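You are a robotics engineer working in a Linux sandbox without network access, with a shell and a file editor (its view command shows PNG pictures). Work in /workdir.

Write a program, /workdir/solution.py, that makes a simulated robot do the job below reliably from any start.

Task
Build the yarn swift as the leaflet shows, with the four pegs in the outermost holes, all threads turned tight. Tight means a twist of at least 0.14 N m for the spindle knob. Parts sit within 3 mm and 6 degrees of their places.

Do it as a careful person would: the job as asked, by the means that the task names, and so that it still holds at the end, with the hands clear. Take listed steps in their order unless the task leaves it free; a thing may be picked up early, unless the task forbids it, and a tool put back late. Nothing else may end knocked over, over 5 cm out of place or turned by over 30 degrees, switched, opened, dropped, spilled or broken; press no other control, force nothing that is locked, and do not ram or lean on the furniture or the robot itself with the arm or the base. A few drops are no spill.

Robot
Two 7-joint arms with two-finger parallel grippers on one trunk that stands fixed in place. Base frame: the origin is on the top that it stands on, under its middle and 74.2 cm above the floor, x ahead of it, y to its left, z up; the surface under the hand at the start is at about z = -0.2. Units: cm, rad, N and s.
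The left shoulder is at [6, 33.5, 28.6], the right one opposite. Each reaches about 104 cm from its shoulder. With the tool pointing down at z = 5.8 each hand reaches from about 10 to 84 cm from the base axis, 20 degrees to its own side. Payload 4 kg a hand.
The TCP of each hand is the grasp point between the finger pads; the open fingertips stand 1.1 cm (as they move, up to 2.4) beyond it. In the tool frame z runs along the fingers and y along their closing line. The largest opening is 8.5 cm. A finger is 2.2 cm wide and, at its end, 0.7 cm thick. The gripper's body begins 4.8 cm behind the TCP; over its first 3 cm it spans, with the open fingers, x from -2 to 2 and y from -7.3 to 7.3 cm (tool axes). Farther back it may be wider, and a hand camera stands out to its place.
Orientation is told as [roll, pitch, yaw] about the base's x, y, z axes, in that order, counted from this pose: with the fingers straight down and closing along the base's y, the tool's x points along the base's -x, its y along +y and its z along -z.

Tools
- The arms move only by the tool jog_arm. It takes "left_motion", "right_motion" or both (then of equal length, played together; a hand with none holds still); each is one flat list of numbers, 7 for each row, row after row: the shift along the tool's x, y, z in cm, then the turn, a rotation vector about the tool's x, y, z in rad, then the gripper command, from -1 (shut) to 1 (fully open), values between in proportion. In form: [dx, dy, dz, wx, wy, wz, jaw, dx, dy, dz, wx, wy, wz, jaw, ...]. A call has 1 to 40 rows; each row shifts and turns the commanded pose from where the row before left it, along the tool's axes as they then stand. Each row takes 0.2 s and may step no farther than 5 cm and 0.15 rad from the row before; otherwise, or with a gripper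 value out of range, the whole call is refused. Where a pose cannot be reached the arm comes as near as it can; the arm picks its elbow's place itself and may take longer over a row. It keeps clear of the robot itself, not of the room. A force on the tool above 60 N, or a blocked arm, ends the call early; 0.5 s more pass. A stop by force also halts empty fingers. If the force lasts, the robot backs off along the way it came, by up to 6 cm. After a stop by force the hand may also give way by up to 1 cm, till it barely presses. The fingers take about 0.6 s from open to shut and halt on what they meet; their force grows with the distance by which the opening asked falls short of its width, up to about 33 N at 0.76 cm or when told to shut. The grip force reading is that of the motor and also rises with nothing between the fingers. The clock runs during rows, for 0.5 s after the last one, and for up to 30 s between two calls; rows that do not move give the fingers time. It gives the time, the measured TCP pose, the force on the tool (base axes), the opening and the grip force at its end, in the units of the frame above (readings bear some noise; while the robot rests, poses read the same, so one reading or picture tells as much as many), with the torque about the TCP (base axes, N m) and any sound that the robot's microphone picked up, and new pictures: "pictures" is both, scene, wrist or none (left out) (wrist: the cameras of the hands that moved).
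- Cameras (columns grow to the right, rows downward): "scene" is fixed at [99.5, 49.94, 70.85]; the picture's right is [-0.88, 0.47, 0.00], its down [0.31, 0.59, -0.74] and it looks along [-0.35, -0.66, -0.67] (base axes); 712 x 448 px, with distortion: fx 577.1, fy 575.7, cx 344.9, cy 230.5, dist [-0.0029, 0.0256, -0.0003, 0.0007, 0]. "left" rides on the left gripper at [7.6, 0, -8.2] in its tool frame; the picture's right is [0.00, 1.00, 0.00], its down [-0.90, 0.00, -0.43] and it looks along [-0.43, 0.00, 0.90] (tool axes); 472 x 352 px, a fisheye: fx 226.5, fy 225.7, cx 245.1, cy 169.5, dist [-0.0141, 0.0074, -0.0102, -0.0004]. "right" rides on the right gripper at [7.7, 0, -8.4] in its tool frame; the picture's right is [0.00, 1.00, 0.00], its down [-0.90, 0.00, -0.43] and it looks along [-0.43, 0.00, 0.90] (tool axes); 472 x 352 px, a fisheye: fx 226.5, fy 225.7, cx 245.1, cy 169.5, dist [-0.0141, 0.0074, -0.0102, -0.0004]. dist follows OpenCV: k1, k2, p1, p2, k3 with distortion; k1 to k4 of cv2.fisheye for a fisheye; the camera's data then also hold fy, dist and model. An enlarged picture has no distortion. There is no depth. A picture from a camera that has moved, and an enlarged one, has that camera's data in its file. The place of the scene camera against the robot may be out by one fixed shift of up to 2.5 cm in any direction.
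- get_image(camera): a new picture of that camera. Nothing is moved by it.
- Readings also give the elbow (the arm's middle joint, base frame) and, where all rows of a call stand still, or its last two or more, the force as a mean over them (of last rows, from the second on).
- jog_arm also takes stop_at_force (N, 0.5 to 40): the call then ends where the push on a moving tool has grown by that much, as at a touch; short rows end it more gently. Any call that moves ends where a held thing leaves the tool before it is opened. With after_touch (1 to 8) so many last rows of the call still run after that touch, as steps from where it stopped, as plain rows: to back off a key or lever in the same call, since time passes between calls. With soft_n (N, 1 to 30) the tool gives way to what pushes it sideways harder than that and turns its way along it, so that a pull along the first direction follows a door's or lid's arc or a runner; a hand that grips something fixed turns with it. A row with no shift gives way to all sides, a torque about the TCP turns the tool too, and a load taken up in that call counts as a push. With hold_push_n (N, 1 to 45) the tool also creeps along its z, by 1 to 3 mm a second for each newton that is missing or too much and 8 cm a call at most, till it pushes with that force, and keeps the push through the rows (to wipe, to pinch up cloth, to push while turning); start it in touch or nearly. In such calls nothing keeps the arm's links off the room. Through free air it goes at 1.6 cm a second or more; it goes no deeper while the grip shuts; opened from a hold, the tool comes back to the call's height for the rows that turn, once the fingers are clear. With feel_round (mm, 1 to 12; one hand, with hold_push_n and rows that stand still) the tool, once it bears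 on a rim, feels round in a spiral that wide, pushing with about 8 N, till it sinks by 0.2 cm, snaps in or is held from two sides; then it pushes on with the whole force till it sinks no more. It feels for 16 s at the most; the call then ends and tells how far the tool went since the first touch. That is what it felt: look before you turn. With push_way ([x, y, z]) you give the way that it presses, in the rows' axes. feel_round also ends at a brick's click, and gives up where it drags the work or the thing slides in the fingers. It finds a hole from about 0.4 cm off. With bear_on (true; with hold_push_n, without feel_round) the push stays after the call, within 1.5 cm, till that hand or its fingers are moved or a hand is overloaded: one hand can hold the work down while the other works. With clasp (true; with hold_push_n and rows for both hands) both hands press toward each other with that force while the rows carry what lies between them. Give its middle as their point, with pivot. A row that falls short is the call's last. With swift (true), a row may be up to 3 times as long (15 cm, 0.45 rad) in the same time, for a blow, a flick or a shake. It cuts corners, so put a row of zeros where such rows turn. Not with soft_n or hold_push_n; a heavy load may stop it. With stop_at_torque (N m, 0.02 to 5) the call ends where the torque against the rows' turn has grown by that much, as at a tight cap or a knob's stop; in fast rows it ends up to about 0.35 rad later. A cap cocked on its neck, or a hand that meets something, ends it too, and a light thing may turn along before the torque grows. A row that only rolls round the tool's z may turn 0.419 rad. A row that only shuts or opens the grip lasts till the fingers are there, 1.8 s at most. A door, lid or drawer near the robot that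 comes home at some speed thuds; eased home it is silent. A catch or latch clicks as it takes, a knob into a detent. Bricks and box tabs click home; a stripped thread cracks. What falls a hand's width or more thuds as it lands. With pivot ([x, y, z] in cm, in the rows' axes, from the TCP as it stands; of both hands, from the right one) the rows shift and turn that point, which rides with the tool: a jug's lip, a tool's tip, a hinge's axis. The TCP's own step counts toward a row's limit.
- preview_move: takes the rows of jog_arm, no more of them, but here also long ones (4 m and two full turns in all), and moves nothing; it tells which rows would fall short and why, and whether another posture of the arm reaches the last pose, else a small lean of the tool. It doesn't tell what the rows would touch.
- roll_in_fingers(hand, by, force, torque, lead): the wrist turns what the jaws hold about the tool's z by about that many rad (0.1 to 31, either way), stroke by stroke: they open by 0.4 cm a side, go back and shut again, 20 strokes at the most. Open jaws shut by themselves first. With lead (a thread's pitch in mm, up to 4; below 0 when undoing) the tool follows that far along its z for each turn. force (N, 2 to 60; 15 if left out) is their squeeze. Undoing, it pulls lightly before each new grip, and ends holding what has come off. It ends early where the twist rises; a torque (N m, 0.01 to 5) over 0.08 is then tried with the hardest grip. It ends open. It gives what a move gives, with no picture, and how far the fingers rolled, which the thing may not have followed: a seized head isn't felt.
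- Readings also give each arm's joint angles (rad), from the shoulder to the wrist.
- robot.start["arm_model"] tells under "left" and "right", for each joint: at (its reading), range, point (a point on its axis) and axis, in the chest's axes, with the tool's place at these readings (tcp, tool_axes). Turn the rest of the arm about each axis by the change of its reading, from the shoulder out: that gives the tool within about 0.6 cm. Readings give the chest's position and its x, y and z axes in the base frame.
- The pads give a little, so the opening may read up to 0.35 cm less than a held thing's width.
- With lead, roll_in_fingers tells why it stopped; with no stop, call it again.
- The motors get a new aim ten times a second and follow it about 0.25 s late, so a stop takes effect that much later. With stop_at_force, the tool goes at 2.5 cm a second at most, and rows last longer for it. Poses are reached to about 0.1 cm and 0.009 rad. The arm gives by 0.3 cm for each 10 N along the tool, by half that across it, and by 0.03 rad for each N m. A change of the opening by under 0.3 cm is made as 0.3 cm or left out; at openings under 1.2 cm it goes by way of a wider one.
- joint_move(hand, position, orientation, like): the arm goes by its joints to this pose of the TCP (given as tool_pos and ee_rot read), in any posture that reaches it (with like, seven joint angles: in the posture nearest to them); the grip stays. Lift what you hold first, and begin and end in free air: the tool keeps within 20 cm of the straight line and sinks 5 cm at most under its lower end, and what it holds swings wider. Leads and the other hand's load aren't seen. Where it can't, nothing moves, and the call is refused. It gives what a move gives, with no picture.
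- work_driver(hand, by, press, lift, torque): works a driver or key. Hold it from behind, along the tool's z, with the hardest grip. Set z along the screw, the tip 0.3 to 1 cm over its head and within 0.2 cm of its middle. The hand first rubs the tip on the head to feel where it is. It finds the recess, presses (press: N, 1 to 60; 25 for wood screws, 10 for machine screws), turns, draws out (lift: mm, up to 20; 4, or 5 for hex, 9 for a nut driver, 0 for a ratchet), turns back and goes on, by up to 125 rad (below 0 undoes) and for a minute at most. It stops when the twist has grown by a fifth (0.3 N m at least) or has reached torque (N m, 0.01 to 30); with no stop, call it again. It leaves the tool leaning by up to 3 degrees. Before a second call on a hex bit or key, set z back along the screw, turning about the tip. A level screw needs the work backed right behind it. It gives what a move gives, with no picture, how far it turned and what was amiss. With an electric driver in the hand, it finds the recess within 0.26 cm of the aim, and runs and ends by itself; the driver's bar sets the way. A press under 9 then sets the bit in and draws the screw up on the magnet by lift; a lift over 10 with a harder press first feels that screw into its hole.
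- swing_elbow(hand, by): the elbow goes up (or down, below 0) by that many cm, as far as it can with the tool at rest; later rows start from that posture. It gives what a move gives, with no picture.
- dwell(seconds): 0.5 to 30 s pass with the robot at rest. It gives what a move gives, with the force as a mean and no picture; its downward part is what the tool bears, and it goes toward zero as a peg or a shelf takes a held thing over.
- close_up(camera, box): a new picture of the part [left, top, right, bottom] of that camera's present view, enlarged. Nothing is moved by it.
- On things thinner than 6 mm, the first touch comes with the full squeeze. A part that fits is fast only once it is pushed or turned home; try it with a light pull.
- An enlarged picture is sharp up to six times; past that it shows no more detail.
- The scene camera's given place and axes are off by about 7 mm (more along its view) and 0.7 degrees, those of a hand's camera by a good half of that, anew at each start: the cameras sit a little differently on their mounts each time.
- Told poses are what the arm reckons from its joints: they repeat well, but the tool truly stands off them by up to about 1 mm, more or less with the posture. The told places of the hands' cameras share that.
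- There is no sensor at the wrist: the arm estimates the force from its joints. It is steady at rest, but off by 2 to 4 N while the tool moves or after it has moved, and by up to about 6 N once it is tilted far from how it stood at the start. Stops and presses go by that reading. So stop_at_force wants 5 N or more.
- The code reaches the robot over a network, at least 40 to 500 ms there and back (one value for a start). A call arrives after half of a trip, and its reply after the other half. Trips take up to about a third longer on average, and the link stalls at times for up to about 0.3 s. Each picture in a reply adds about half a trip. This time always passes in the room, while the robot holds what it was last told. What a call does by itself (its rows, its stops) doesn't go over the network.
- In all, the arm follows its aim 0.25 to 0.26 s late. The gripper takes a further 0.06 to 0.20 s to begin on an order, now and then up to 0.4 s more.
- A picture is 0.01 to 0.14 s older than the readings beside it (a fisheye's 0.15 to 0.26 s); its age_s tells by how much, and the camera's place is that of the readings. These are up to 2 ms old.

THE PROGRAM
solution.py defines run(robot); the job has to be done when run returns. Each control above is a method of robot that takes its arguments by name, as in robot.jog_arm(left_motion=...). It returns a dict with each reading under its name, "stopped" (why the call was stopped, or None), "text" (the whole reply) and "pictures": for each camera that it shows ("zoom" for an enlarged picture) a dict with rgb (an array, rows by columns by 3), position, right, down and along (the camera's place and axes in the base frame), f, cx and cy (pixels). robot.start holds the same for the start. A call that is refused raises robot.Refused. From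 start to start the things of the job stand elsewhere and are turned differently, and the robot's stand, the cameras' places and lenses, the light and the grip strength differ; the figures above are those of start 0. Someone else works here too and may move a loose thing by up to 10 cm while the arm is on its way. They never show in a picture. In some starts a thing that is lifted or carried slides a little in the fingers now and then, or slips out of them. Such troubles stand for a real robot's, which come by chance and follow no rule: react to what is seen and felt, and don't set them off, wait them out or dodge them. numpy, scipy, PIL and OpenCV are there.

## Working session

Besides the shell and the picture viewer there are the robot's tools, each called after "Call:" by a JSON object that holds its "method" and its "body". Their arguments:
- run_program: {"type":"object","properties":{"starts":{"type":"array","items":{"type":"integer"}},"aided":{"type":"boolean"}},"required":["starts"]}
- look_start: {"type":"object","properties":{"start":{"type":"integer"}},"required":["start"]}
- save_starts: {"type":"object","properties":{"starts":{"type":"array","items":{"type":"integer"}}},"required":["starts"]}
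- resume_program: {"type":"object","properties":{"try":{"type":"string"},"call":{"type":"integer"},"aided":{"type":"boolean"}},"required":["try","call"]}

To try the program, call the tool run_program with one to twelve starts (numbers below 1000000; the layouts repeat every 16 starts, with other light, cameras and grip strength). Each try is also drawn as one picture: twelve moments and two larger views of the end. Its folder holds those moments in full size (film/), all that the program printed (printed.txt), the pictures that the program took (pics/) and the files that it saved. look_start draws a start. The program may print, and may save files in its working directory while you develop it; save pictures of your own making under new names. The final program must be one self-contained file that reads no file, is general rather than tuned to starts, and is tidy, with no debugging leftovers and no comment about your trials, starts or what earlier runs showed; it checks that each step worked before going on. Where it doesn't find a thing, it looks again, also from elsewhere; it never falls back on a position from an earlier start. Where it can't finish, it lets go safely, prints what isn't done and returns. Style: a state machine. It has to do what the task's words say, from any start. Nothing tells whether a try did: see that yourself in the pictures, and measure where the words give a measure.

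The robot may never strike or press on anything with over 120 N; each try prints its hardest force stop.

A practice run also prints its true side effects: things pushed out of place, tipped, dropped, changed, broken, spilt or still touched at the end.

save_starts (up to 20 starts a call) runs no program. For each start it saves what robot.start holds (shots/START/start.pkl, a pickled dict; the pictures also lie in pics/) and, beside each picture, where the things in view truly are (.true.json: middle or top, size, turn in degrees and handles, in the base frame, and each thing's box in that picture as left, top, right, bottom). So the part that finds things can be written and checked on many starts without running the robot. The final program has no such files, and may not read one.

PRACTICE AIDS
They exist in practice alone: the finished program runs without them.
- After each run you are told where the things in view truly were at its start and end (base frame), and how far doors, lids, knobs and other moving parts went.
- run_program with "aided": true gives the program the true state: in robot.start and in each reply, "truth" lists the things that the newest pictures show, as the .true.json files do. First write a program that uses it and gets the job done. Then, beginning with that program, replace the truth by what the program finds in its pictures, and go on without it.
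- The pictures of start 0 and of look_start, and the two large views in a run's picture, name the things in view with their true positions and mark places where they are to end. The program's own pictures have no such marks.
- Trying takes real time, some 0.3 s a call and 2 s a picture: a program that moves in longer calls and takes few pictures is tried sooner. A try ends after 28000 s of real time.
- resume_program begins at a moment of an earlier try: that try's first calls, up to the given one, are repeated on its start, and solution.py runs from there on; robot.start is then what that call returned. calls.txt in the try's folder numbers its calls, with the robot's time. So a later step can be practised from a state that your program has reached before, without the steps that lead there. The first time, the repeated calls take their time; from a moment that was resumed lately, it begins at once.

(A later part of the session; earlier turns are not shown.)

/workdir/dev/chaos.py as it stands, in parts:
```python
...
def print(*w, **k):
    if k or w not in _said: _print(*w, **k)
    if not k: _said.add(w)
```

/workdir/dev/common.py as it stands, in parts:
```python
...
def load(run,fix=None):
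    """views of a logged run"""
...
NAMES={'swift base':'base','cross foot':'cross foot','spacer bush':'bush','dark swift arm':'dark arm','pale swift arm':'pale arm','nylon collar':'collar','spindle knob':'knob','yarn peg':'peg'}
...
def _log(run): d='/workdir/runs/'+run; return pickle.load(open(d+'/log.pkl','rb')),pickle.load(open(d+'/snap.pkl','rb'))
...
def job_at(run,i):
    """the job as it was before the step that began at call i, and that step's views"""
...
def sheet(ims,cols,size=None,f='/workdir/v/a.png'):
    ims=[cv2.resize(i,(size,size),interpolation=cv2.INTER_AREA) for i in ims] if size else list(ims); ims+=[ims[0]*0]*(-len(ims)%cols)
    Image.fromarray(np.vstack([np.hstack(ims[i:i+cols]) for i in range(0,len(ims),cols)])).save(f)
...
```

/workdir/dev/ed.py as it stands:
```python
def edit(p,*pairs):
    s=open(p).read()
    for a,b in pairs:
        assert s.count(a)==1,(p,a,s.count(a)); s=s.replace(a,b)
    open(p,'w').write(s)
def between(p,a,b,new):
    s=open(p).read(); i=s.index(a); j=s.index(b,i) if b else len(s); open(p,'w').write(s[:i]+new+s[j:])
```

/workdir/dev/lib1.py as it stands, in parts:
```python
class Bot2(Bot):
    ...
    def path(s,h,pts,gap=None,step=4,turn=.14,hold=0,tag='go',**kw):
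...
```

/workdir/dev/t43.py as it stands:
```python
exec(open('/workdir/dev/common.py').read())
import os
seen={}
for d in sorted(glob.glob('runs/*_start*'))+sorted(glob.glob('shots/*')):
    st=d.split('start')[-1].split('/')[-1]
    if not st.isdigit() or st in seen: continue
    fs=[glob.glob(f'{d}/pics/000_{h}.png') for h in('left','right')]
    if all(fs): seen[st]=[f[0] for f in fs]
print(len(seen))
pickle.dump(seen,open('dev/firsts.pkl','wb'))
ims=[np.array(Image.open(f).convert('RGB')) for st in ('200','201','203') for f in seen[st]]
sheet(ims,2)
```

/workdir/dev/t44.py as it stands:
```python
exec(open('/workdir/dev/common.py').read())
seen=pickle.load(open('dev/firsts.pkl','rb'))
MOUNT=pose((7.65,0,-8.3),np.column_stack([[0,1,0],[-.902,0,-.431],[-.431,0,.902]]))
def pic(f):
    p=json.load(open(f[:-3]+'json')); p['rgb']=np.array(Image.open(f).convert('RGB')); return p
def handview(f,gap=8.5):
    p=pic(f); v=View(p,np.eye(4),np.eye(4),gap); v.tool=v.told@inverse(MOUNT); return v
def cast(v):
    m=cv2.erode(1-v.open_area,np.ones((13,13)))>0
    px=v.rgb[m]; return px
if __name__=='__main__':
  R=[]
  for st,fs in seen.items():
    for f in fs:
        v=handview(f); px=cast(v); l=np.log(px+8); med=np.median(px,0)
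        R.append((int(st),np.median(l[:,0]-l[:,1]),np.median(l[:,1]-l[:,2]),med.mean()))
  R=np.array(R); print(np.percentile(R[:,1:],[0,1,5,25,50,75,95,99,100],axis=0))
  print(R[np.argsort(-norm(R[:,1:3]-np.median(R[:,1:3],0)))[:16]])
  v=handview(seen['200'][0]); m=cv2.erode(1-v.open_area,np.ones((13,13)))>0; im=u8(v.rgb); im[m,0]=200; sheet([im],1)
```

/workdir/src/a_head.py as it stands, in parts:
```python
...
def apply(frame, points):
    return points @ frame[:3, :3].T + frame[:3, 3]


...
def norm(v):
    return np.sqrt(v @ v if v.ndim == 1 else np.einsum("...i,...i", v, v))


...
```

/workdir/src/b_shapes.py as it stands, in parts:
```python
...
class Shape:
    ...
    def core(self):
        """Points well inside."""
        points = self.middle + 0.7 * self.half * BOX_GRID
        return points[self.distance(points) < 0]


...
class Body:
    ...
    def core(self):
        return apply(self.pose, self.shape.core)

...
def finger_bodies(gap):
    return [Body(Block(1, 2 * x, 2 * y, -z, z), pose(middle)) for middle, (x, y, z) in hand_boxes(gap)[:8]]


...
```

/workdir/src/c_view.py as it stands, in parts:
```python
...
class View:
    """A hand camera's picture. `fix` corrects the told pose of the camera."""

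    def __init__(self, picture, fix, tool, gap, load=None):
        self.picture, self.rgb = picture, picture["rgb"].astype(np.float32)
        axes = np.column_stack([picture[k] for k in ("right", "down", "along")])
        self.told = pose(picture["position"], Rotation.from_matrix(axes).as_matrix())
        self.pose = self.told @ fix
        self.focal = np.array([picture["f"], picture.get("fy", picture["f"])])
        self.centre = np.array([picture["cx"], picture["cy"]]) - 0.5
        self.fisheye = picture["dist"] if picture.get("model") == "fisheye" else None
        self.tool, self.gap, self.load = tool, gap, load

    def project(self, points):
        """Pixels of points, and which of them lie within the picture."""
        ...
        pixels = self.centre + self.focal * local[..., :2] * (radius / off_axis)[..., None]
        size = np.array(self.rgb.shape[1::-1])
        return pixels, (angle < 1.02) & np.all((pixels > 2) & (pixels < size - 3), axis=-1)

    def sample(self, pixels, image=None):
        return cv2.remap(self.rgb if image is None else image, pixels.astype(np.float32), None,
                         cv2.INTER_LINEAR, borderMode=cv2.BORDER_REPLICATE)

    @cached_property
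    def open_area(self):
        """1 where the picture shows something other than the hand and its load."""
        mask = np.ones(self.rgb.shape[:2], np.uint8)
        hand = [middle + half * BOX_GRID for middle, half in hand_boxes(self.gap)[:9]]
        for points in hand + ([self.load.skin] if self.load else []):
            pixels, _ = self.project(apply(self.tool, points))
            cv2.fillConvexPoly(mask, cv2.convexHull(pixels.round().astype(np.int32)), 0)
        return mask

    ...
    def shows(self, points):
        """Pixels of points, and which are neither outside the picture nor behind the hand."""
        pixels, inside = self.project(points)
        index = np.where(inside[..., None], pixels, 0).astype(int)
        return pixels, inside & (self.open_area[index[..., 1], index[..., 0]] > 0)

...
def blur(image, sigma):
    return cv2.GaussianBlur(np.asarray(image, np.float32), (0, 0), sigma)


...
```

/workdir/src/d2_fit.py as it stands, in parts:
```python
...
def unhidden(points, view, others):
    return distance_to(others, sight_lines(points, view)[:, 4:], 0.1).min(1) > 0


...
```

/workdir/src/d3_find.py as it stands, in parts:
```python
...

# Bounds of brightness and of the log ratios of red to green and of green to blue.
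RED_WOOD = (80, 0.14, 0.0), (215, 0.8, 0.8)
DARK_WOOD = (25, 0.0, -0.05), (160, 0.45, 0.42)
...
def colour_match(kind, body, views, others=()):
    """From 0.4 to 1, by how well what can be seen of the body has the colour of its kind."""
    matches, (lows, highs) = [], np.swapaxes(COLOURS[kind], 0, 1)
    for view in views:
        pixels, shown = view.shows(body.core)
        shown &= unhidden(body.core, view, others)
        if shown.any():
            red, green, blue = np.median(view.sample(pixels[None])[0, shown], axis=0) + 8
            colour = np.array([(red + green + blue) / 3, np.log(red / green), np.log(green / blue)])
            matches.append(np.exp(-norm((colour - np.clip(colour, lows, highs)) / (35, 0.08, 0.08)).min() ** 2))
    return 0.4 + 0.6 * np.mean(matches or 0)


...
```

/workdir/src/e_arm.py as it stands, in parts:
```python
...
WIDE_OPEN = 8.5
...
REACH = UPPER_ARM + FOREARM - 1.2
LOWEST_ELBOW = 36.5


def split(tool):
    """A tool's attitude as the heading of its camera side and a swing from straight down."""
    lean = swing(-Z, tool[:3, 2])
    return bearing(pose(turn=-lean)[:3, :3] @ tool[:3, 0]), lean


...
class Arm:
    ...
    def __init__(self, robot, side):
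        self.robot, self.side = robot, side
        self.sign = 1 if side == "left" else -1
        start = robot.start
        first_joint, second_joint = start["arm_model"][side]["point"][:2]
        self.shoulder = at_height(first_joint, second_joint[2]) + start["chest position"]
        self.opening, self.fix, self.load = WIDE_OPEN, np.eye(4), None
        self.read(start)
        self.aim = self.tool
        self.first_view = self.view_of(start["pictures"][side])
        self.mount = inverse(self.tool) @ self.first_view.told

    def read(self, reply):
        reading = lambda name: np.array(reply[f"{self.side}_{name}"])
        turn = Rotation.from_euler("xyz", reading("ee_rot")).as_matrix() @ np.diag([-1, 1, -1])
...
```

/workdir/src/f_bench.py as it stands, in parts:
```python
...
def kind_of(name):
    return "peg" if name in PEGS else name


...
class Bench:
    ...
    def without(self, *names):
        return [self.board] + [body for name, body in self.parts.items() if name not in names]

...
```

View /workdir/v/a.png

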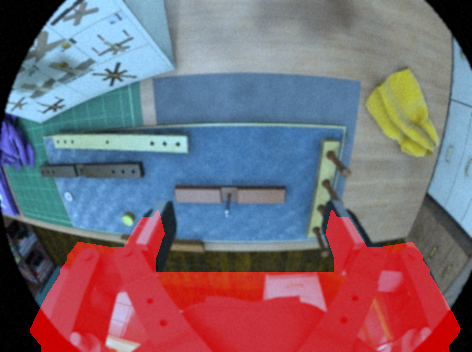

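```bash
cd /workdir && cat dev/t37.py dev/t38.py; cat > dev/t45.py <<'E'
exec(open('/workdir/dev/t44.py').read().split("if __name__")[0])
def tint(v):
    pts=np.vstack([b.core for b in finger_bodies(v.gap)[2:8]])
    px=v.sample(v.project(apply(v.tool,pts))[0][None])[0]; c=np.median(px,0)+8
    c2=np.median(v.rgb[v.open_area==0],0)+8
    return np.r_[-np.diff(np.log(c)),c.mean(),-np.diff(np.log(c2))]
for run,h in (('037_start200','left'),('037_start207','left'),('037_start207','right'),('037_start203','left'),('037_start201','right')):
    T=np.array([tint(handview(f)) for f in sorted(glob.glob(f'runs/{run}/pics/*_{h}.png'))[:14]])
    print(run,h); print(T.T.round(2))
E
python3 dev/t45.py
```

```text
"""collect true and phantom finds in close-up pairs"""
exec(open('/workdir/dev/common.py').read())
import os
note=lambda*a:0
rows=[]
def pack(V): return [(v.picture,inverse(v.told)@v.pose,v.tool,v.gap) for v in V]
def centre(V,z):
    ps=[]
    for v in V:
        e=v.pose[:3,3]; c=(np.array(v.rgb.shape[1::-1])/2-v.centre)/v.focal; d=v.pose[:3,:3]@np.r_[c,1]; ps.append(e+d*(z-e[2])/d[2])
    return np.mean(ps,0)
for d in sys.argv[2:]:
    run=os.path.basename(d)
    if not os.path.exists(d+'/snap.pkl'): continue
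    S=_log(run)[1]; keys=sorted(S)
    for a,b in zip(keys,keys[1:]):
        if not S[a][0].startswith('choose') or not S[b][1]: continue
        name=S[b][1]['name']
        if name not in (*STACK,*PEGS): continue
        try: _,V=job_at(run,a); j,_=job_at(run,b)
        except Exception as e: continue
        kind=kind_of(name); B=j.bench; V=[v for v in V if v.fisheye is None][2:]; oth=B.around(name); sh=B.kit[kind]
        for k in range(0,len(V)-1,2):
            W=V[k:k+2]; c=centre(W,B.board.place[2]+1.2)
            T=[np.array(t['centre']) for v in W for t in v.truth if NAMES.get(t['name'])==kind]
            if len(V)==2 and name in B.parts: f=[B.parts[name]]
            else: f=sightings(kind,sh,W,B.ground(name,c,sh.half.max()+5,sh.half.max()+5),oth,2)[:2]+[B.parts[name]]*(name in B.parts)
            if not f: continue
            x=likeliest(measure(kind,x,W,oth,(.3,.15)) for x in f)
            err=min([norm(x.middle-t) for t in T]+[9])
            if x.support>.15 or err<.8: rows.append(dict(run=run,call=a,name=name,snap=S[b][1],views=pack(W),pose=x.pose,support=x.support,err=err))
    print(run,len(rows),end='; ',flush=True)
pickle.dump(rows,open(sys.argv[1],'wb'))
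"""features of true and phantom finds"""
exec(open('/workdir/dev/common.py').read())
note=lambda*a:0
rows=pickle.load(open('dev/f1.pkl','rb'))+pickle.load(open('dev/f2.pkl','rb'))
_B={}
def unpack(r):
    s=r['snap']
    if s['scale'] not in _B: _B[s['scale']]=Bench(Body(kit(s['scale'])['board'],s['board']),s['scale'])
    b=copy(_B[s['scale']]); b.parts={n:Body(b.kit[kind_of(n)],p) for n,p in s['parts'].items()}; b.fitted=list(s['fitted'])
    return b,[View(*v) for v in r['views']],Body(b.kit[kind_of(r['name'])],r['pose']),b.around(r['name'])
if __name__=='__main__':
  for r in sorted(rows,key=lambda r:(kind_of(r['name']),r['err']>.8)):
    b,V,x,oth=unpack(r); k=kind_of(r['name']); vis=[];cm=[];cols=[]
    for v in V:
        px,sh=v.shows(x.core); sight=x.core[:,None]+unit(v.pose[:3,3]-x.core)[:,None]*SIGHT_STEPS[4:,None]
        free=distance_to(oth,sight,.1).min(1)>0; vis.append((np.mean(sh),np.mean(sh&free)))
        if (sh&free).any():
            R,G,Bl=(v.sample(px[None])[0,sh&free]+8).T; c=np.c_[(R+G+Bl)/3,np.log(R/G),np.log(G/Bl)]
            cm+=list(np.exp(-norm((c-np.clip(c,*COLOURS[k]))/(35,.08,.08))**2)); cols+=list(c)
    if r['err']>.8 and r['support']>.24 or r['err']<.8 and (k=='knob' or r['support']<.4 or np.mean(vis,0)[1]<.7 or np.mean(cm)<.85):
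      print(r['run'][1:3],r['run'][9:],r['call'],k,'T' if r['err']<.8 else 'F%.0f'%r['err'],'s%.2f t%.1f'%(r['support'],tilt(x.pose)),'v%.1f'%np.mean(vis,0)[1],'c%.2f'%np.mean(cm or 0),*(np.median(cols,0).round(2) if cols and k=='knob' else ''))
037_start200 left
[[-0.29 -0.31 -0.29 -0.29 -0.32 -0.25 -0.27 -0.33 -0.33 -0.34 -0.33 -0.32 -0.33 -0.32]
 [-0.15 -0.19 -0.16 -0.17 -0.21 -0.14 -0.14 -0.22 -0.2  -0.21 -0.22 -0.22 -0.22 -0.21]
 [49.11 56.64 69.84 42.11 66.41 40.85 41.73 71.33 62.23 60.86 69.53 65.5  65.04 68.95]
 [-0.28 -0.29 -0.29 -0.28 -0.32 -0.26 -0.28 -0.33 -0.33 -0.33 -0.32 -0.31 -0.3  -0.3 ]
 [-0.11 -0.18 -0.18 -0.18 -0.19 -0.15 -0.13 -0.19 -0.2  -0.2  -0.21 -0.22 -0.21 -0.21]]
037_start207 left
[[ 0.26  0.21  0.22  0.23  0.19  0.26  0.26  0.2   0.21  0.22  0.18  0.17  0.2   0.21]
 [ 0.16  0.12  0.1   0.15  0.11  0.18  0.18  0.11  0.12  0.13  0.11  0.12  0.11  0.12]
 [46.15 52.99 66.52 38.75 55.75 38.28 36.74 57.92 43.86 47.45 41.2  34.2  54.53 54.25]
 [ 0.29  0.21  0.21  0.23  0.2   0.22  0.23  0.19  0.22  0.22  0.21  0.18  0.19  0.19]
 [ 0.2   0.14  0.11  0.17  0.11  0.16  0.2   0.11  0.12  0.11  0.12  0.12  0.19  0.15]]
037_start207 right
[[ 0.04  0.03  0.07  0.07  0.02  0.08  0.03  0.02  0.03  0.06  0.05  0.07]
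 [ 0.11  0.12  0.1   0.17  0.1   0.2   0.1   0.1   0.1   0.13  0.15  0.14]
 [64.98 56.29 62.66 37.05 60.93 43.59 61.74 56.33 53.45 48.79 52.56 48.5 ]
 [ 0.1   0.03  0.06  0.09  0.01  0.06  0.04  0.02  0.02  0.03  0.05  0.09]
 [ 0.11  0.12  0.11  0.15  0.09  0.14  0.11  0.1   0.11  0.12  0.11  0.13]]
037_start203 left
[[ 0.06  0.04  0.03  0.08 -0.    0.08  0.06 -0.01  0.03  0.05  0.01  0.11  0.  ]
 [ 0.25  0.21  0.2   0.26  0.19  0.28  0.24  0.21  0.23  0.27  0.2   0.29  0.2 ]
 [47.64 45.89 65.95 35.55 50.52 34.2  39.73 55.51 40.88 42.21 61.2  42.48 57.32]
 [ 0.09  0.04  0.04  0.07 -0.02  0.07  0.06 -0.    0.04  0.04 -0.    0.04 -0.02]
 [ 0.31  0.21  0.21  0.25  0.19  0.26  0.27  0.21  0.25  0.22  0.23  0.27  0.2 ]]
037_start201 right
[[ 0.1   0.07  0.11  0.11  0.05  0.09  0.1   0.11  0.07  0.05  0.08  0.05  0.09  0.06]
 [ 0.07  0.03  0.08  0.08  0.01  0.1   0.04  0.08  0.01  0.01  0.04  0.02  0.07  0.06]
 [43.59 57.67 48.68 37.69 57.29 35.3  53.4  50.6  52.61 56.31 55.92 61.9  42.17 52.03]
 [ 0.12  0.08  0.12  0.14  0.03  0.18  0.14  0.14  0.11  0.06  0.1   0.06  0.11  0.04]
 [ 0.14  0.02  0.1   0.02  0.03  0.11  0.04  0.08  0.02  0.03  0.07  0.02  0.07  0.06]]
```

```bash
cd /workdir && export OMP_NUM_THREADS=1 OPENBLAS_NUM_THREADS=1; cat > dev/t46.py <<'E'
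"""part colours and the hand's tint, per run and camera"""
exec(open('/workdir/dev/t44.py').read().split("if __name__")[0])
import os
note=lambda*a:0
rows=[]; done=set()
for d in sorted(glob.glob('runs/0*_start*'),reverse=True):
    run=os.path.basename(d); st=run.split('start')[1]
    if st in done or not os.path.exists(d+'/snap.pkl'): continue
    try: S=_log(run)[1]
    except Exception: continue
    keys=sorted(S)
    if len(keys)<60 or not S[keys[0]][0].startswith('survey'): continue
    done.add(st); tint={}
    for h in('left','right'):
        vs=[handview(f) for f in sorted(glob.glob(f'{d}/pics/*_{h}.png'))[2:7]]
        pts=np.vstack([b.core for b in finger_bodies(8.5)[2:8]])
        px=np.vstack([v.sample(v.project(apply(v.tool,pts))[0][None])[0] for v in vs]); tint[h]=np.r_[np.median(px,0),np.percentile(px,80,axis=0)]
    for a,b in zip(keys,keys[1:]):
        if not S[a][0].startswith(('choose','check')) or not S[b][1]: continue
        try: _,V=job_at(run,a); j,_=job_at(run,b)
        except Exception as e: continue
        B=j.bench; name=S[b][1]['name']
        if name not in B.parts: continue
        for v in [v for v in V if v.fisheye is None][-2:]:
            x=B.parts[name]; T=[np.array(t['centre']) for t in v.truth if NAMES.get(t['name'])==kind_of(name)]
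            if min([norm(x.middle-t) for t in T]+[9])>.8: continue
            px,sh=v.shows(x.core); sh&=unhidden(x.core,v,B.without(name))
            if sh.mean()>.3: rows.append((int(st),a,kind_of(name),np.median(v.sample(px[None])[0,sh],0),tint[v.side]))
    print(run,len(rows),end='; ',flush=True)
    pickle.dump(rows,open('dev/cols.pkl','wb'))
E
timeout 570 python3 dev/t46.py
```

```text
036_start93 44; 036_start90 88; 036_start88 132; 036_start87 174; 036_start81 221; 036_start80 267; 036_start77 313; 036_start76 365; 036_start75 407; 036_start105 451; 035_start74 499; 035_start72 547; 035_start71 595; 035_start70 641; 035_start69 692; 035_start68 738; 035_start67 781; 035_start66 827; 035_start65 873; 035_start64 917; 035_start63 957; 035_start62 998; 026_start61 1049; 026_start60 1113; 026_start57 1141; 026_start55 1181; 026_start51 1241; 026_start49 1285; 026_start48 1331; 024_start6 1375; 024_start5 1418; 024_start47 1456; 024_start42 1500; 024_start4 1550; 024_start35 1594; 024_start34 1638; 024_start15 1678; 024_start14 1718; 024_start13 1764; 024_start12 1798; 024_start10 1840; 023_start9 1883; 023_start8 1930; 023_start7 1974; 023_start3 2018; 023_start2 2062; 023_start11 2106; 023_start1 2148; 023_start0 2192; 
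```

```bash
cd /workdir && cat > dev/t47.py <<'E'
import pickle,numpy as np
np.set_printoptions(precision=2,suppress=True,linewidth=170)
rows=pickle.load(open('dev/cols.pkl','rb'))
def feat(c): c=c+8; return np.c_[c.mean(1),-np.diff(np.log(c))]
for k in sorted({r[2] for r in rows}):
    C=np.array([r[3] for r in rows if r[2]==k]); T=np.array([r[4] for r in rows if r[2]==k]); print(k,len(C))
    for nm,t in(('raw',np.ones_like(C)),('med',T[:,:3]),('p80',T[:,3:])):
        f=feat(C*t.mean(1,keepdims=True)/t); P=np.percentile(f,[0,1,50,99,100],axis=0)
        print('  ',nm,P[:,0].round(),P[:,1],P[:,2],'sd',f.std(0)[1:].round(3))
E
python3 dev/t47.py
```

```text
bush 208
   raw [ 62.  74. 120. 194. 230.] [-0.04  0.01  0.16  0.34  0.41] [-0.03 -0.02  0.12  0.35  0.42] sd [0.08 0.08]
   med [ 62.  74. 120. 196. 230.] [-0.09 -0.07  0.1   0.28  0.34] [-0.21 -0.16  0.    0.25  0.32] sd [0.08 0.09]
   p80 [ 62.  73. 120. 196. 230.] [-0.07 -0.05  0.11  0.27  0.36] [-0.22 -0.14  0.04  0.31  0.36] sd [0.08 0.09]
collar 232
   raw [173. 188. 245. 263. 263.] [-0.08 -0.08  0.    0.12  0.14] [-0.06 -0.04  0.02  0.12  0.18] sd [0.04 0.04]
   med [175. 190. 248. 269. 272.] [-0.19 -0.18 -0.05  0.09  0.09] [-0.27 -0.27 -0.11  0.02  0.06] sd [0.06 0.06]
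   p80 [175. 190. 246. 266. 269.] [-0.17 -0.15 -0.04  0.07  0.07] [-0.24 -0.21 -0.07  0.05  0.09] sd [0.05 0.06]
cross foot 230
   raw [ 98. 100. 152. 199. 215.] [0.16 0.19 0.33 0.51 0.59] [0.01 0.03 0.23 0.47 0.52] sd [0.08 0.1 ]
   med [ 96.  99. 151. 198. 214.] [0.1  0.13 0.28 0.48 0.52] [-0.08 -0.08  0.1   0.37  0.45] sd [0.08 0.11]
   p80 [ 97.  99. 151. 198. 215.] [0.11 0.12 0.29 0.5  0.52] [-0.08 -0.05  0.15  0.41  0.48] sd [0.08 0.11]
dark arm 226
   raw [ 77.  82. 120. 157. 167.] [0.   0.04 0.18 0.34 0.37] [-0.04 -0.02  0.13  0.3   0.31] sd [0.07 0.06]
   med [ 77.  82. 119. 157. 167.] [-0.05 -0.04  0.12  0.28  0.31] [-0.16 -0.15  0.    0.14  0.16] sd [0.07 0.06]
   p80 [ 77.  81. 119. 157. 167.] [-0.04 -0.01  0.13  0.28  0.3 ] [-0.17 -0.1   0.04  0.19  0.21] sd [0.07 0.07]
knob 272
   raw [122. 139. 233. 263. 263.] [-0.09 -0.08  0.    0.28  0.31] [-0.05 -0.02  0.14  0.95  1.09] sd [0.07 0.25]
   med [119. 136. 234. 266. 269.] [-0.19 -0.16 -0.04  0.18  0.25] [-0.27 -0.25  0.03  0.79  0.97] sd [0.08 0.26]
   p80 [120. 136. 233. 266. 266.] [-0.15 -0.14 -0.03  0.2   0.26] [-0.21 -0.2   0.06  0.84  1.02] sd [0.07 0.26]
pale arm 200
   raw [160. 170. 214. 251. 253.] [-0.05 -0.03  0.07  0.24  0.24] [0.11 0.14 0.26 0.49 0.55] sd [0.07 0.08]
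   med [159. 167. 212. 253. 253.] [-0.19 -0.16  0.03  0.16  0.18] [-0.08 -0.05  0.15  0.29  0.33] sd [0.08 0.08]
   p80 [159. 169. 213. 252. 253.] [-0.15 -0.13  0.04  0.18  0.22] [-0.04 -0.01  0.18  0.36  0.39] sd [0.08 0.08]
peg 824
   raw [ 48.  58.  89. 132. 158.] [0.22 0.26 0.4  0.61 0.7 ] [0.09 0.14 0.42 0.68 0.81] sd [0.08 0.13]
   med [ 46.  57.  87. 129. 154.] [0.15 0.18 0.34 0.54 0.59] [-0.07 -0.01  0.28  0.56  0.65] sd [0.08 0.13]
   p80 [ 45.  57.  87. 130. 154.] [0.16 0.19 0.35 0.55 0.59] [-0.08 -0.02  0.32  0.6   0.69] sd [0.08 0.13]
```

Call:
{"method": "save_starts", "body": {"starts": [1000,1001,1002,1003,1004,1005,1006,1007,1008,1009,1010,1011,1012,1013,1014,1015,1016,1017,1018,1019]}}

```text
shots/1000: start.pkl, pics/000_scene.true.json, pics/000_right.true.json, pics/000_left.true.json
shots/1001: start.pkl, pics/000_scene.true.json, pics/000_right.true.json, pics/000_left.true.json
shots/1002: start.pkl, pics/000_scene.true.json, pics/000_right.true.json, pics/000_left.true.json
shots/1003: start.pkl, pics/000_scene.true.json, pics/000_right.true.json, pics/000_left.true.json
shots/1004: start.pkl, pics/000_scene.true.json, pics/000_right.true.json, pics/000_left.true.json
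shots/1005: start.pkl, pics/000_scene.true.json, pics/000_right.true.json, pics/000_left.true.json
shots/1006: start.pkl, pics/000_scene.true.json, pics/000_right.true.json, pics/000_left.true.json
shots/1007: start.pkl, pics/000_scene.true.json, pics/000_right.true.json, pics/000_left.true.json
shots/1008: start.pkl, pics/000_scene.true.json, pics/000_right.true.json, pics/000_left.true.json
shots/1009: start.pkl, pics/000_scene.true.json, pics/000_right.true.json, pics/000_left.true.json
shots/1010: start.pkl, pics/000_scene.true.json, pics/000_right.true.json, pics/000_left.true.json
shots/1011: start.pkl, pics/000_scene.true.json, pics/000_right.true.json, pics/000_left.true.json
shots/1012: start.pkl, pics/000_scene.true.json, pics/000_right.true.json, pics/000_left.true.json
shots/1013: start.pkl, pics/000_scene.true.json, pics/000_right.true.json, pics/000_left.true.json
shots/1014: start.pkl, pics/000_scene.true.json, pics/000_right.true.json, pics/000_left.true.json
shots/1015: start.pkl, pics/000_scene.true.json, pics/000_right.true.json, pics/000_left.true.json
shots/1016: start.pkl, pics/000_scene.true.json, pics/000_right.true.json, pics/000_left.true.json
shots/1017: start.pkl, pics/000_scene.true.json, pics/000_right.true.json, pics/000_left.true.json
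shots/1018: start.pkl, pics/000_scene.true.json, pics/000_right.true.json, pics/000_left.true.json
shots/1019: start.pkl, pics/000_scene.true.json, pics/000_right.true.json, pics/000_left.true.json
```

Call:
{"method": "save_starts", "body": {"starts": [1020,1021,1022,1023,1024,1025,1026,1027,1028,1029,1030,1031,1032,1033,1034,1035,1036,1037,1038,1039]}}

```text
shots/1020: start.pkl, pics/000_scene.true.json, pics/000_right.true.json, pics/000_left.true.json
shots/1021: start.pkl, pics/000_scene.true.json, pics/000_right.true.json, pics/000_left.true.json
shots/1022: start.pkl, pics/000_scene.true.json, pics/000_right.true.json, pics/000_left.true.json
shots/1023: start.pkl, pics/000_scene.true.json, pics/000_right.true.json, pics/000_left.true.json
shots/1024: start.pkl, pics/000_scene.true.json, pics/000_right.true.json, pics/000_left.true.json
shots/1025: start.pkl, pics/000_scene.true.json, pics/000_right.true.json, pics/000_left.true.json
shots/1026: start.pkl, pics/000_scene.true.json, pics/000_right.true.json, pics/000_left.true.json
shots/1027: start.pkl, pics/000_scene.true.json, pics/000_right.true.json, pics/000_left.true.json
shots/1028: start.pkl, pics/000_scene.true.json, pics/000_right.true.json, pics/000_left.true.json
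shots/1029: start.pkl, pics/000_scene.true.json, pics/000_right.true.json, pics/000_left.true.json
shots/1030: start.pkl, pics/000_scene.true.json, pics/000_right.true.json, pics/000_left.true.json
shots/1031: start.pkl, pics/000_scene.true.json, pics/000_right.true.json, pics/000_left.true.json
shots/1032: start.pkl, pics/000_scene.true.json, pics/000_right.true.json, pics/000_left.true.json
shots/1033: start.pkl, pics/000_scene.true.json, pics/000_right.true.json, pics/000_left.true.json
shots/1034: start.pkl, pics/000_scene.true.json, pics/000_right.true.json, pics/000_left.true.json
shots/1035: start.pkl, pics/000_scene.true.json, pics/000_right.true.json, pics/000_left.true.json
shots/1036: start.pkl, pics/000_scene.true.json, pics/000_right.true.json, pics/000_left.true.json
shots/1037: start.pkl, pics/000_scene.true.json, pics/000_right.true.json, pics/000_left.true.json
shots/1038: start.pkl, pics/000_scene.true.json, pics/000_right.true.json, pics/000_left.true.json
shots/1039: start.pkl, pics/000_scene.true.json, pics/000_right.true.json, pics/000_left.true.json
```

Call:
{"method": "save_starts", "body": {"starts": [1040,1041,1042,1043,1044,1045,1046,1047,1048,1049,1050,1051,1052,1053,1054,1055,1056,1057,1058,1059]}}

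```text
shots/1040: start.pkl, pics/000_scene.true.json, pics/000_right.true.json, pics/000_left.true.json
shots/1041: start.pkl, pics/000_scene.true.json, pics/000_right.true.json, pics/000_left.true.json
shots/1042: start.pkl, pics/000_scene.true.json, pics/000_right.true.json, pics/000_left.true.json
shots/1043: start.pkl, pics/000_scene.true.json, pics/000_right.true.json, pics/000_left.true.json
shots/1044: start.pkl, pics/000_scene.true.json, pics/000_right.true.json, pics/000_left.true.json
shots/1045: start.pkl, pics/000_scene.true.json, pics/000_right.true.json, pics/000_left.true.json
shots/1046: start.pkl, pics/000_scene.true.json, pics/000_right.true.json, pics/000_left.true.json
shots/1047: start.pkl, pics/000_scene.true.json, pics/000_right.true.json, pics/000_left.true.json
shots/1048: start.pkl, pics/000_scene.true.json, pics/000_right.true.json, pics/000_left.true.json
shots/1049: start.pkl, pics/000_scene.true.json, pics/000_right.true.json, pics/000_left.true.json
shots/1050: start.pkl, pics/000_scene.true.json, pics/000_right.true.json, pics/000_left.true.json
shots/1051: start.pkl, pics/000_scene.true.json, pics/000_right.true.json, pics/000_left.true.json
shots/1052: start.pkl, pics/000_scene.true.json, pics/000_right.true.json, pics/000_left.true.json
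shots/1053: start.pkl, pics/000_scene.true.json, pics/000_right.true.json, pics/000_left.true.json
shots/1054: start.pkl, pics/000_scene.true.json, pics/000_right.true.json, pics/000_left.true.json
shots/1055: start.pkl, pics/000_scene.true.json, pics/000_right.true.json, pics/000_left.true.json
shots/1056: start.pkl, pics/000_scene.true.json, pics/000_right.true.json, pics/000_left.true.json
shots/1057: start.pkl, pics/000_scene.true.json, pics/000_right.true.json, pics/000_left.true.json
shots/1058: start.pkl, pics/000_scene.true.json, pics/000_right.true.json, pics/000_left.true.json
shots/1059: start.pkl, pics/000_scene.true.json, pics/000_right.true.json, pics/000_left.true.json
```

Call:
{"method": "save_starts", "body": {"starts": [1060,1061,1062,1063,1064,1065,1066,1067,1068,1069,1070,1071,1072,1073,1074,1075,1076,1077,1078,1079]}}

```text
shots/1060: start.pkl, pics/000_scene.true.json, pics/000_right.true.json, pics/000_left.true.json
shots/1061: start.pkl, pics/000_scene.true.json, pics/000_right.true.json, pics/000_left.true.json
shots/1062: start.pkl, pics/000_scene.true.json, pics/000_right.true.json, pics/000_left.true.json
shots/1063: start.pkl, pics/000_scene.true.json, pics/000_right.true.json, pics/000_left.true.json
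shots/1064: start.pkl, pics/000_scene.true.json, pics/000_right.true.json, pics/000_left.true.json
shots/1065: start.pkl, pics/000_scene.true.json, pics/000_right.true.json, pics/000_left.true.json
shots/1066: start.pkl, pics/000_scene.true.json, pics/000_right.true.json, pics/000_left.true.json
shots/1067: start.pkl, pics/000_scene.true.json, pics/000_right.true.json, pics/000_left.true.json
shots/1068: start.pkl, pics/000_scene.true.json, pics/000_right.true.json, pics/000_left.true.json
shots/1069: start.pkl, pics/000_scene.true.json, pics/000_right.true.json, pics/000_left.true.json
shots/1070: start.pkl, pics/000_scene.true.json, pics/000_right.true.json, pics/000_left.true.json
shots/1071: start.pkl, pics/000_scene.true.json, pics/000_right.true.json, pics/000_left.true.json
shots/1072: start.pkl, pics/000_scene.true.json, pics/000_right.true.json, pics/000_left.true.json
shots/1073: start.pkl, pics/000_scene.true.json, pics/000_right.true.json, pics/000_left.true.json
shots/1074: start.pkl, pics/000_scene.true.json, pics/000_right.true.json, pics/000_left.true.json
shots/1075: start.pkl, pics/000_scene.true.json, pics/000_right.true.json, pics/000_left.true.json
shots/1076: start.pkl, pics/000_scene.true.json, pics/000_right.true.json, pics/000_left.true.json
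shots/1077: start.pkl, pics/000_scene.true.json, pics/000_right.true.json, pics/000_left.true.json
shots/1078: start.pkl, pics/000_scene.true.json, pics/000_right.true.json, pics/000_left.true.json
shots/1079: start.pkl, pics/000_scene.true.json, pics/000_right.true.json, pics/000_left.true.json
```

Call:
{"method": "save_starts", "body": {"starts": [900000,900001,900002,900003,900004,900005,900006,900007,900008,900009,900010,900011,900012,900013,900014,900015,900016,900017,900018,900019]}}

```text
shots/900000: start.pkl, pics/000_scene.true.json, pics/000_right.true.json, pics/000_left.true.json
shots/900001: start.pkl, pics/000_scene.true.json, pics/000_right.true.json, pics/000_left.true.json
shots/900002: start.pkl, pics/000_scene.true.json, pics/000_right.true.json, pics/000_left.true.json
shots/900003: start.pkl, pics/000_scene.true.json, pics/000_right.true.json, pics/000_left.true.json
shots/900004: start.pkl, pics/000_scene.true.json, pics/000_right.true.json, pics/000_left.true.json
shots/900005: start.pkl, pics/000_scene.true.json, pics/000_right.true.json, pics/000_left.true.json
shots/900006: start.pkl, pics/000_scene.true.json, pics/000_right.true.json, pics/000_left.true.json
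shots/900007: start.pkl, pics/000_scene.true.json, pics/000_right.true.json, pics/000_left.true.json
shots/900008: start.pkl, pics/000_scene.true.json, pics/000_right.true.json, pics/000_left.true.json
shots/900009: start.pkl, pics/000_scene.true.json, pics/000_right.true.json, pics/000_left.true.json
shots/900010: start.pkl, pics/000_scene.true.json, pics/000_right.true.json, pics/000_left.true.json
shots/900011: start.pkl, pics/000_scene.true.json, pics/000_right.true.json, pics/000_left.true.json
shots/900012: start.pkl, pics/000_scene.true.json, pics/000_right.true.json, pics/000_left.true.json
shots/900013: start.pkl, pics/000_scene.true.json, pics/000_right.true.json, pics/000_left.true.json
shots/900014: start.pkl, pics/000_scene.true.json, pics/000_right.true.json, pics/000_left.true.json
shots/900015: start.pkl, pics/000_scene.true.json, pics/000_right.true.json, pics/000_left.true.json
shots/900016: start.pkl, pics/000_scene.true.json, pics/000_right.true.json, pics/000_left.true.json
shots/900017: start.pkl, pics/000_scene.true.json, pics/000_right.true.json, pics/000_left.true.json
shots/900018: start.pkl, pics/000_scene.true.json, pics/000_right.true.json, pics/000_left.true.json
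shots/900019: start.pkl, pics/000_scene.true.json, pics/000_right.true.json, pics/000_left.true.json
```

```bash
cd /workdir && python3 dev/t43.py; cat > dev/t48.py <<'E'
exec(open('/workdir/dev/t44.py').read().split("if __name__")[0])
R=[];F=[]
pts=np.vstack([b.core for b in finger_bodies(8.5)[2:8]])
for st,fs in seen.items():
    for f in fs:
        v=handview(f); c=np.median(v.sample(v.project(apply(v.tool,pts))[0][None])[0],0)+8
        g=v.rgb[20:200,90:380].mean(-1); sq=np.sqrt(g+12)
        fine=np.abs(blur(sq,.6)-blur(sq,1.2)); coarse=np.abs(blur(sq,2)-blur(sq,4))
        sat=np.percentile(np.ptp(np.log((v.rgb[20:200,90:380]+8)/c),axis=-1),85)
        R.append((int(st),*-np.diff(np.log(c)),np.median(g),np.percentile(g,98),np.percentile(fine,99)/np.percentile(coarse,99),np.percentile(np.abs(g-blur(g,1)),40),sat)); F.append(f)
R=np.array(R); print(np.percentile(R[:,1:],[0,1,5,50,95,99,100],axis=0))
far=np.argsort(-norm(R[:,1:3]-np.median(R[:,1:3],0)))
print(R[far[:8],:3].tolist() and R[far[:8],:3])
pick=list(far[1:4])+list(np.argsort(R[:,3])[[0,1,-1]])+list(np.argsort(R[:,5])[[0,1]])+list(np.argsort(R[:,6])[[-1,-2]])+list(np.argsort(R[:,7])[[0,-1]])
print([F[i].split('/')[1]+F[i][-9:-4] for i in pick])
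sheet([np.array(Image.open(F[i]).convert('RGB'))[:280,30:440] for i in pick],3)
E
python3 dev/t48.py
```

```text
189
[[ -0.286  -0.15   78.    142.667   0.404   0.429   0.302]
 [ -0.07   -0.052  81.59  158.103   0.453   0.468   0.312]
 [ -0.03    0.005  90.283 168.618   0.488   0.566   0.331]
 [  0.065   0.104 113.667 213.167   0.663   0.896   0.427]
 [  0.156   0.205 145.667 251.1     0.887   1.368   0.71 ]
 [  0.213   0.245 171.203 255.      0.968   1.526   0.968]
 [  0.262   0.307 188.667 255.      1.092   1.711   1.132]]
[[ 200.      -0.286   -0.15 ]
 [  65.       0.209    0.288]
 [1023.       0.179    0.307]
 [ 207.       0.262    0.158]
 [  33.      -0.103   -0.004]
 [  80.       0.236    0.182]
 [1077.       0.001   -0.065]
 [  28.       0.241    0.13 ]]
['035_start65_left', '1023_left', '037_start207_left', '023_start8right', '1063right', '900004right', '036_start77_left', '31right', '19right', '037_start211right', '900011right', '036_start81_left']
```

View /workdir/v/a.png

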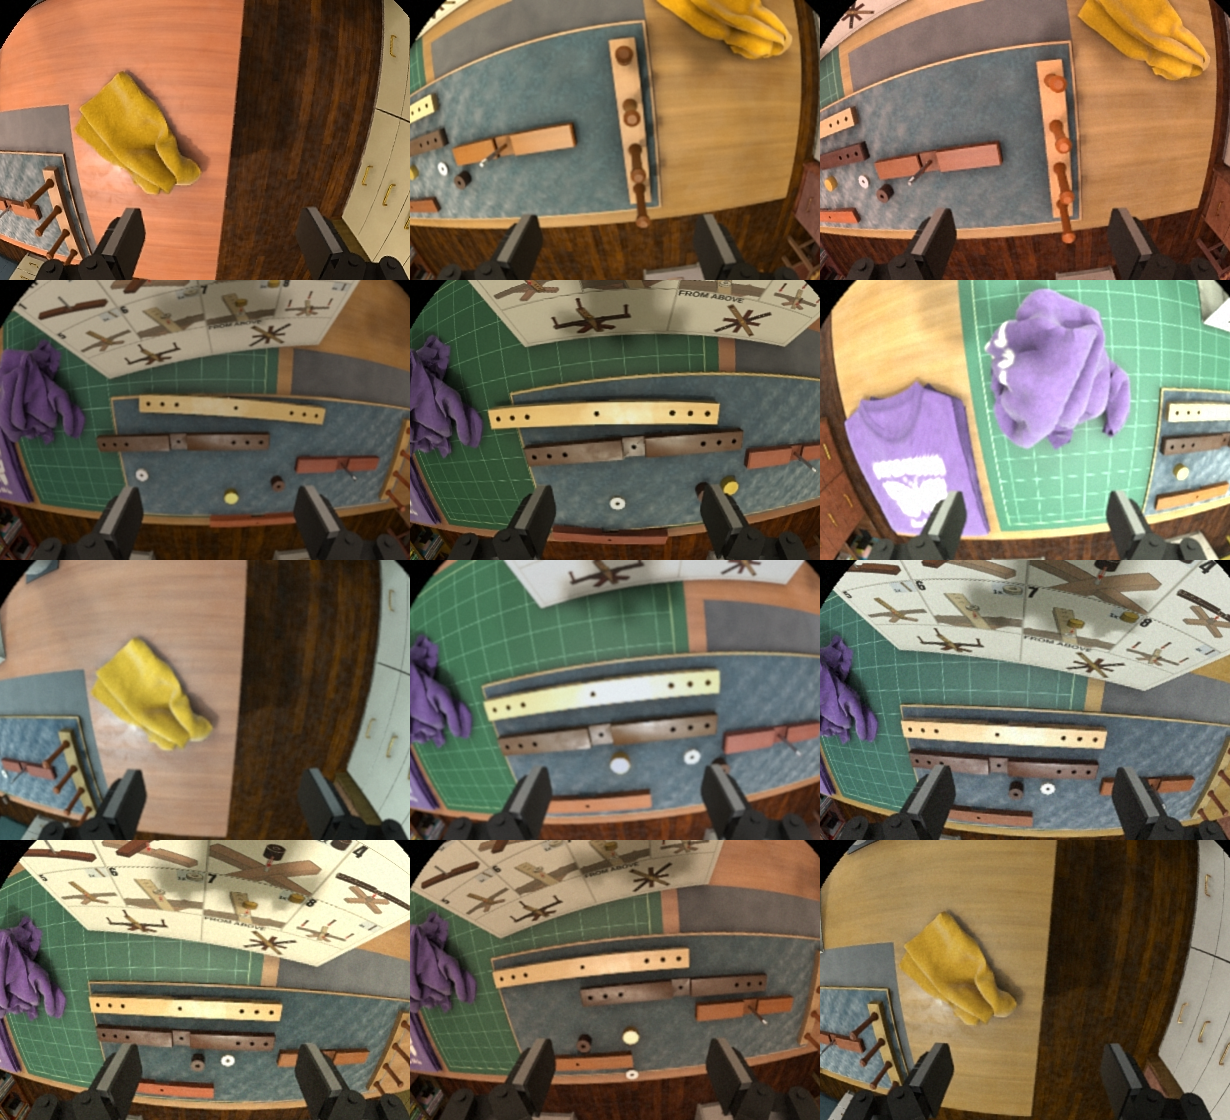

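```bash
cd /workdir && diff -rq src bak/src_037; grep -n "View(" src/*.py dev/mock.py dev/common.py dev/snap.py dev/tail.py; cat dev/snap.py dev/tail.py dev/res.sh; grep -n "dwell" runs/037_start203/calls.txt | awk '{printf "%s@%s ",$1,$2}' | sed 's/[0-9]*://g'; echo; grep -n "dwell" runs/037_start204/calls.txt | awk '{printf "%s@%s ",$1,$2}' | sed 's/[0-9]*://g'
```

```text
src/c_view.py:66:        view = View(self.picture, np.eye(4), np.eye(4), self.gap)
src/e_arm.py:163:        return View(picture, self.fix, self.tool, self.gap, self.load)
dev/mock.py:52:        v=View(p,np.eye(4),a.tool,a.gap); d=(np.dstack(np.meshgrid(np.arange(W),np.arange(H)))-v.centre)/v.focal
dev/common.py:23:            v=View(p,fix[h] if fix else np.eye(4),rpose(last,h),last[h+'_finger_gap']); v.side=h; v.tag=tag; v.truth=tr and things(tr); v.call=i
dev/common.py:82:            h=kw['camera']; v=View(list(r['pictures'].values())[0],A[h].fix,rpose(last,h),last[h+'_finger_gap'],A[h].load); v.truth=things(r.get('truth') or []); v.side=h; V.append(v)
"""python3 dev/snap.py RUN...: replays a logged run with its own solution.py and saves the job's state before each step"""
import sys,pickle,os,glob,numpy as np
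class Replay:
    class Refused(Exception): pass
    def __init__(s,start,log,i=0): s.start,s.all,s.log=start,log,log[:i]
    def __getattr__(s,name):
        def call(**kw):
            e=s.all[len(s.log)]; assert e[0]==name,(len(s.log),e[0],name); s.log.append(e); return e[2]
        return call
def snapshot(j):
    b=j.bench; p=j.plan
    return b and dict(name=j.name,board=b.board.pose,scale=b.scale,parts={n:x.pose.copy() for n,x in b.parts.items()},fitted=list(b.fitted),active=j.crew.active.side,
        arms={a.side:{k:getattr(a,k) for k in('fix','aim','tool','gap','opening','roll','joints')} for a in j.crew.arms},
        plan=p and dict(vars(p),arm=p.arm.side),load=j.arm.load and j.arm.load.pose,goal=j.goal,drift=j.drift)
if __name__=='__main__':
  for run in sys.argv[1:]:
    d='/workdir/runs/'+run; g={'__name__':'__main__'}; exec(open(d+'/solution.py').read(),g); R=Replay(*pickle.load(open(d+'/log.pkl','rb'))); S={}
    g['note']=lambda *w:isinstance(w[0],str) and w[0]=='==' and S.update({w[1]:(w[2],snapshot(j))})
    j=g['Job'](R); j.run(); pickle.dump(S,open(d+'/snap.pkl','wb'))


# ---- dev only
import pickle as _pk, time as _tm, traceback as _tb
np.set_printoptions(precision=3, suppress=True, linewidth=200)
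class _Logged:
    def __init__(s, robot):
        s._r = robot; s.start = robot.start; s.Refused = robot.Refused; s.log = []; s.tag=''
    def __getstate__(s): return {}
    def __setstate__(s, d): pass
    def __getattr__(s, name):
        if name.startswith('_'): raise AttributeError(name)
        f = getattr(s._r, name)
        def call(**kw):
            r = f(**kw); s.log.append((name, kw, r, s.tag)); return r
        return call
def snapshot(j):
    b=j.bench; p=j.plan
    return b and dict(name=j.name,board=b.board.pose,scale=b.scale,parts={n:x.pose.copy() for n,x in b.parts.items()},fitted=list(b.fitted),active=j.crew.active.side,
        arms={a.side:{k:getattr(a,k) for k in('fix','aim','tool','gap','opening','roll','joints')} for a in j.crew.arms},
        plan=p and dict(vars(p),arm=p.arm.side),load=j.arm.load and j.arm.load.pose,goal=j.goal,drift=j.drift)
_S = {}
_run = run
def run(robot):
    L = _Logged(robot); t = _tm.time()
    try: _run(L)
    finally:
        _pk.dump(_S, open('snap.pkl', 'wb'))
        _pk.dump((L.start, L.log), open('log.pkl', 'wb'))
        print('real', round(_tm.time() - t), 'cpu', round(_tm.process_time()), 'calls', len(L.log), 'from', round(t) % 10000)
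#!/bin/bash
# dev/res.sh RUN CALL STATE [extra.py]: build a solution.py that goes on from there
cd /workdir; printf "\ndef run(robot):\n    go_on(restored(robot, '$1', $2), '$3')\n" > dev/x1.py; shift 3; ./build.sh dev dev/resume.py dev/x1.py "$@"
273@498.2 275@501.2 281@511.1 283@514.1 289@537.9 291@540.9 297@560.8 299@563.9 305@577.6 307@580.8 313@603.6 315@606.6 321@629.4 323@632.4 329@656.0 331@659.2 337@681.9 339@685.1 345@704.1 347@707.2 352@714.2 354@717.4 
334@584.7 336@587.6 342@603.1 344@606.3 349@613.0 351@615.9 357@630.2 359@633.4 365@656.8 367@660.0 373@677.0 375@679.9 381@696.8 383@699.7 389@721.7 391@724.6 397@744.0 399@746.9 405@760.1 407@763.0 413@785.0 415@787.9 421@804.8 423@808.7 429@816.7 431@819.6 436@826.9 438@830.0 444@839.6 446@842.7 451@849.5 453@852.4 
```

```bash
cd /workdir && python3 - <<'E'
import sys; sys.path.insert(0,'dev')
from ed import edit
edit('src/c_view.py',
('''    """A hand camera's picture. `fix` corrects the told pose of the camera."""

    def __init__(self, picture, fix, tool, gap, load=None):
''','''    """A hand camera's picture. `fix` corrects the told pose of the camera, `cast` is its colour cast."""

    def __init__(self, picture, fix, tool, gap, load=None, cast=0.0):
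'''),
("        self.tool, self.gap, self.load = tool, gap, load\n","        self.tool, self.gap, self.load, self.cast = tool, gap, load, cast\n"),
('''    @cached_property
    def open_area(self):''','''    def colour_at(self, points):
        """Brightness, and the log ratios of red to green and of green to blue."""
        levels = np.median(self.sample(self.project(points[None])[0])[0], axis=0) + 8
        return np.r_[levels.mean(), -np.diff(np.log(levels))]

    @cached_property
    def open_area(self):'''))
edit('src/d3_find.py',
("# Bounds of brightness and of the log ratios of red to green and of green to blue.\n","# Lower and upper bounds of colours, as View.colour_at tells them.\n"),
('''        pixels, shown = view.shows(body.core)
        shown &= unhidden(body.core, view, others)
        if shown.any():
            red, green, blue = np.median(view.sample(pixels[None])[0, shown], axis=0) + 8
            colour = np.array([(red + green + blue) / 3, np.log(red / green), np.log(green / blue)])
            matches.append(np.exp(-norm((colour - np.clip(colour, lows, highs)) / (35, 0.08, 0.08)).min() ** 2))
''','''        shown = view.shows(body.core)[1] & unhidden(body.core, view, others)
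        if shown.any():
            colour = view.colour_at(body.core[shown])
            nearest = np.clip(colour, lows + np.minimum(view.cast, 0), highs + np.maximum(view.cast, 0))
            matches.append(np.exp(-norm((colour - nearest) / (35, 0.08, 0.08)).min() ** 2))
'''))
edit('src/e_arm.py',
("LOWEST_ELBOW = 36.5\n","LOWEST_ELBOW = 36.5\nFINGER_TINT = (0.06, 0.1)\n"),
("        self.opening, self.fix, self.load = WIDE_OPEN, np.eye(4), None\n","        self.opening, self.fix, self.load, self.cast = WIDE_OPEN, np.eye(4), None, np.zeros(3)\n"),
("        self.mount = inverse(self.tool) @ self.first_view.told\n","""        self.mount = inverse(self.tool) @ self.first_view.told
        fingers = np.vstack([body.core for body in finger_bodies(self.gap)[2:]])
        self.cast[1:] = self.first_view.colour_at(apply(self.tool, fingers))[1:] - FINGER_TINT
"""),
("        return View(picture, self.fix, self.tool, self.gap, self.load)\n","        return View(picture, self.fix, self.tool, self.gap, self.load, self.cast)\n"))
edit('dev/common.py',("last[h+'_finger_gap'],A[h].load)","last[h+'_finger_gap'],A[h].load,A[h].cast)"))
E
./build.sh dev; cat dev/resume.py; export OMP_NUM_THREADS=1 OPENBLAS_NUM_THREADS=1; python3 - <<'E'
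exec(open('/workdir/dev/common.py').read())
j,V=job_at('036_start81',464); print([a.cast for a in j.crew.arms], colour_match('peg',j.bench.parts['peg 2'],V[2:4]))
E
```

```text
1993 solution.py


import pickle
def restored(robot, run, i):
    """the job as it was at call i of a logged run, on a live robot"""
    d = '/workdir/runs/' + run
    start, log = pickle.load(open(d + '/log.pkl', 'rb')); S = pickle.load(open(d + '/snap.pkl', 'rb')); del log
    s = S[max(k for k in S if k <= i)][1]; now = robot.start; robot.start = start; j = Job(robot)
    b = j.bench = j.crew.bench = Bench(Body(kit(s['scale'])['board'], s['board']), s['scale'])
    b.parts = {n: Body(b.kit[kind_of(n)], p) for n, p in s['parts'].items()}; b.fitted = list(s['fitted']); A = {a.side: a for a in j.crew.arms}
    for h in A:
        vars(A[h]).update(s['arms'][h])
        if h + '_tool_pos' in now: A[h].read(now); A[h].aim = A[h].tool
    j.crew.active = A[s['active']]; j.name, j.goal, j.drift = s['name'], s['goal'], s['drift']
    if s['plan']: j.plan = Plan(**dict(s['plan'], arm=A[s['plan']['arm']]))
    if s['load'] is not None: j.arm.load = Body(b.kit[kind_of(j.name)], s['load'])
    return j
def go_on(j, state):
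    j.survey = getattr(j, state); j.run()
[array([ 0.   , -0.005,  0.06 ]), array([ 0.   ,  0.076, -0.063])] 1.0
```

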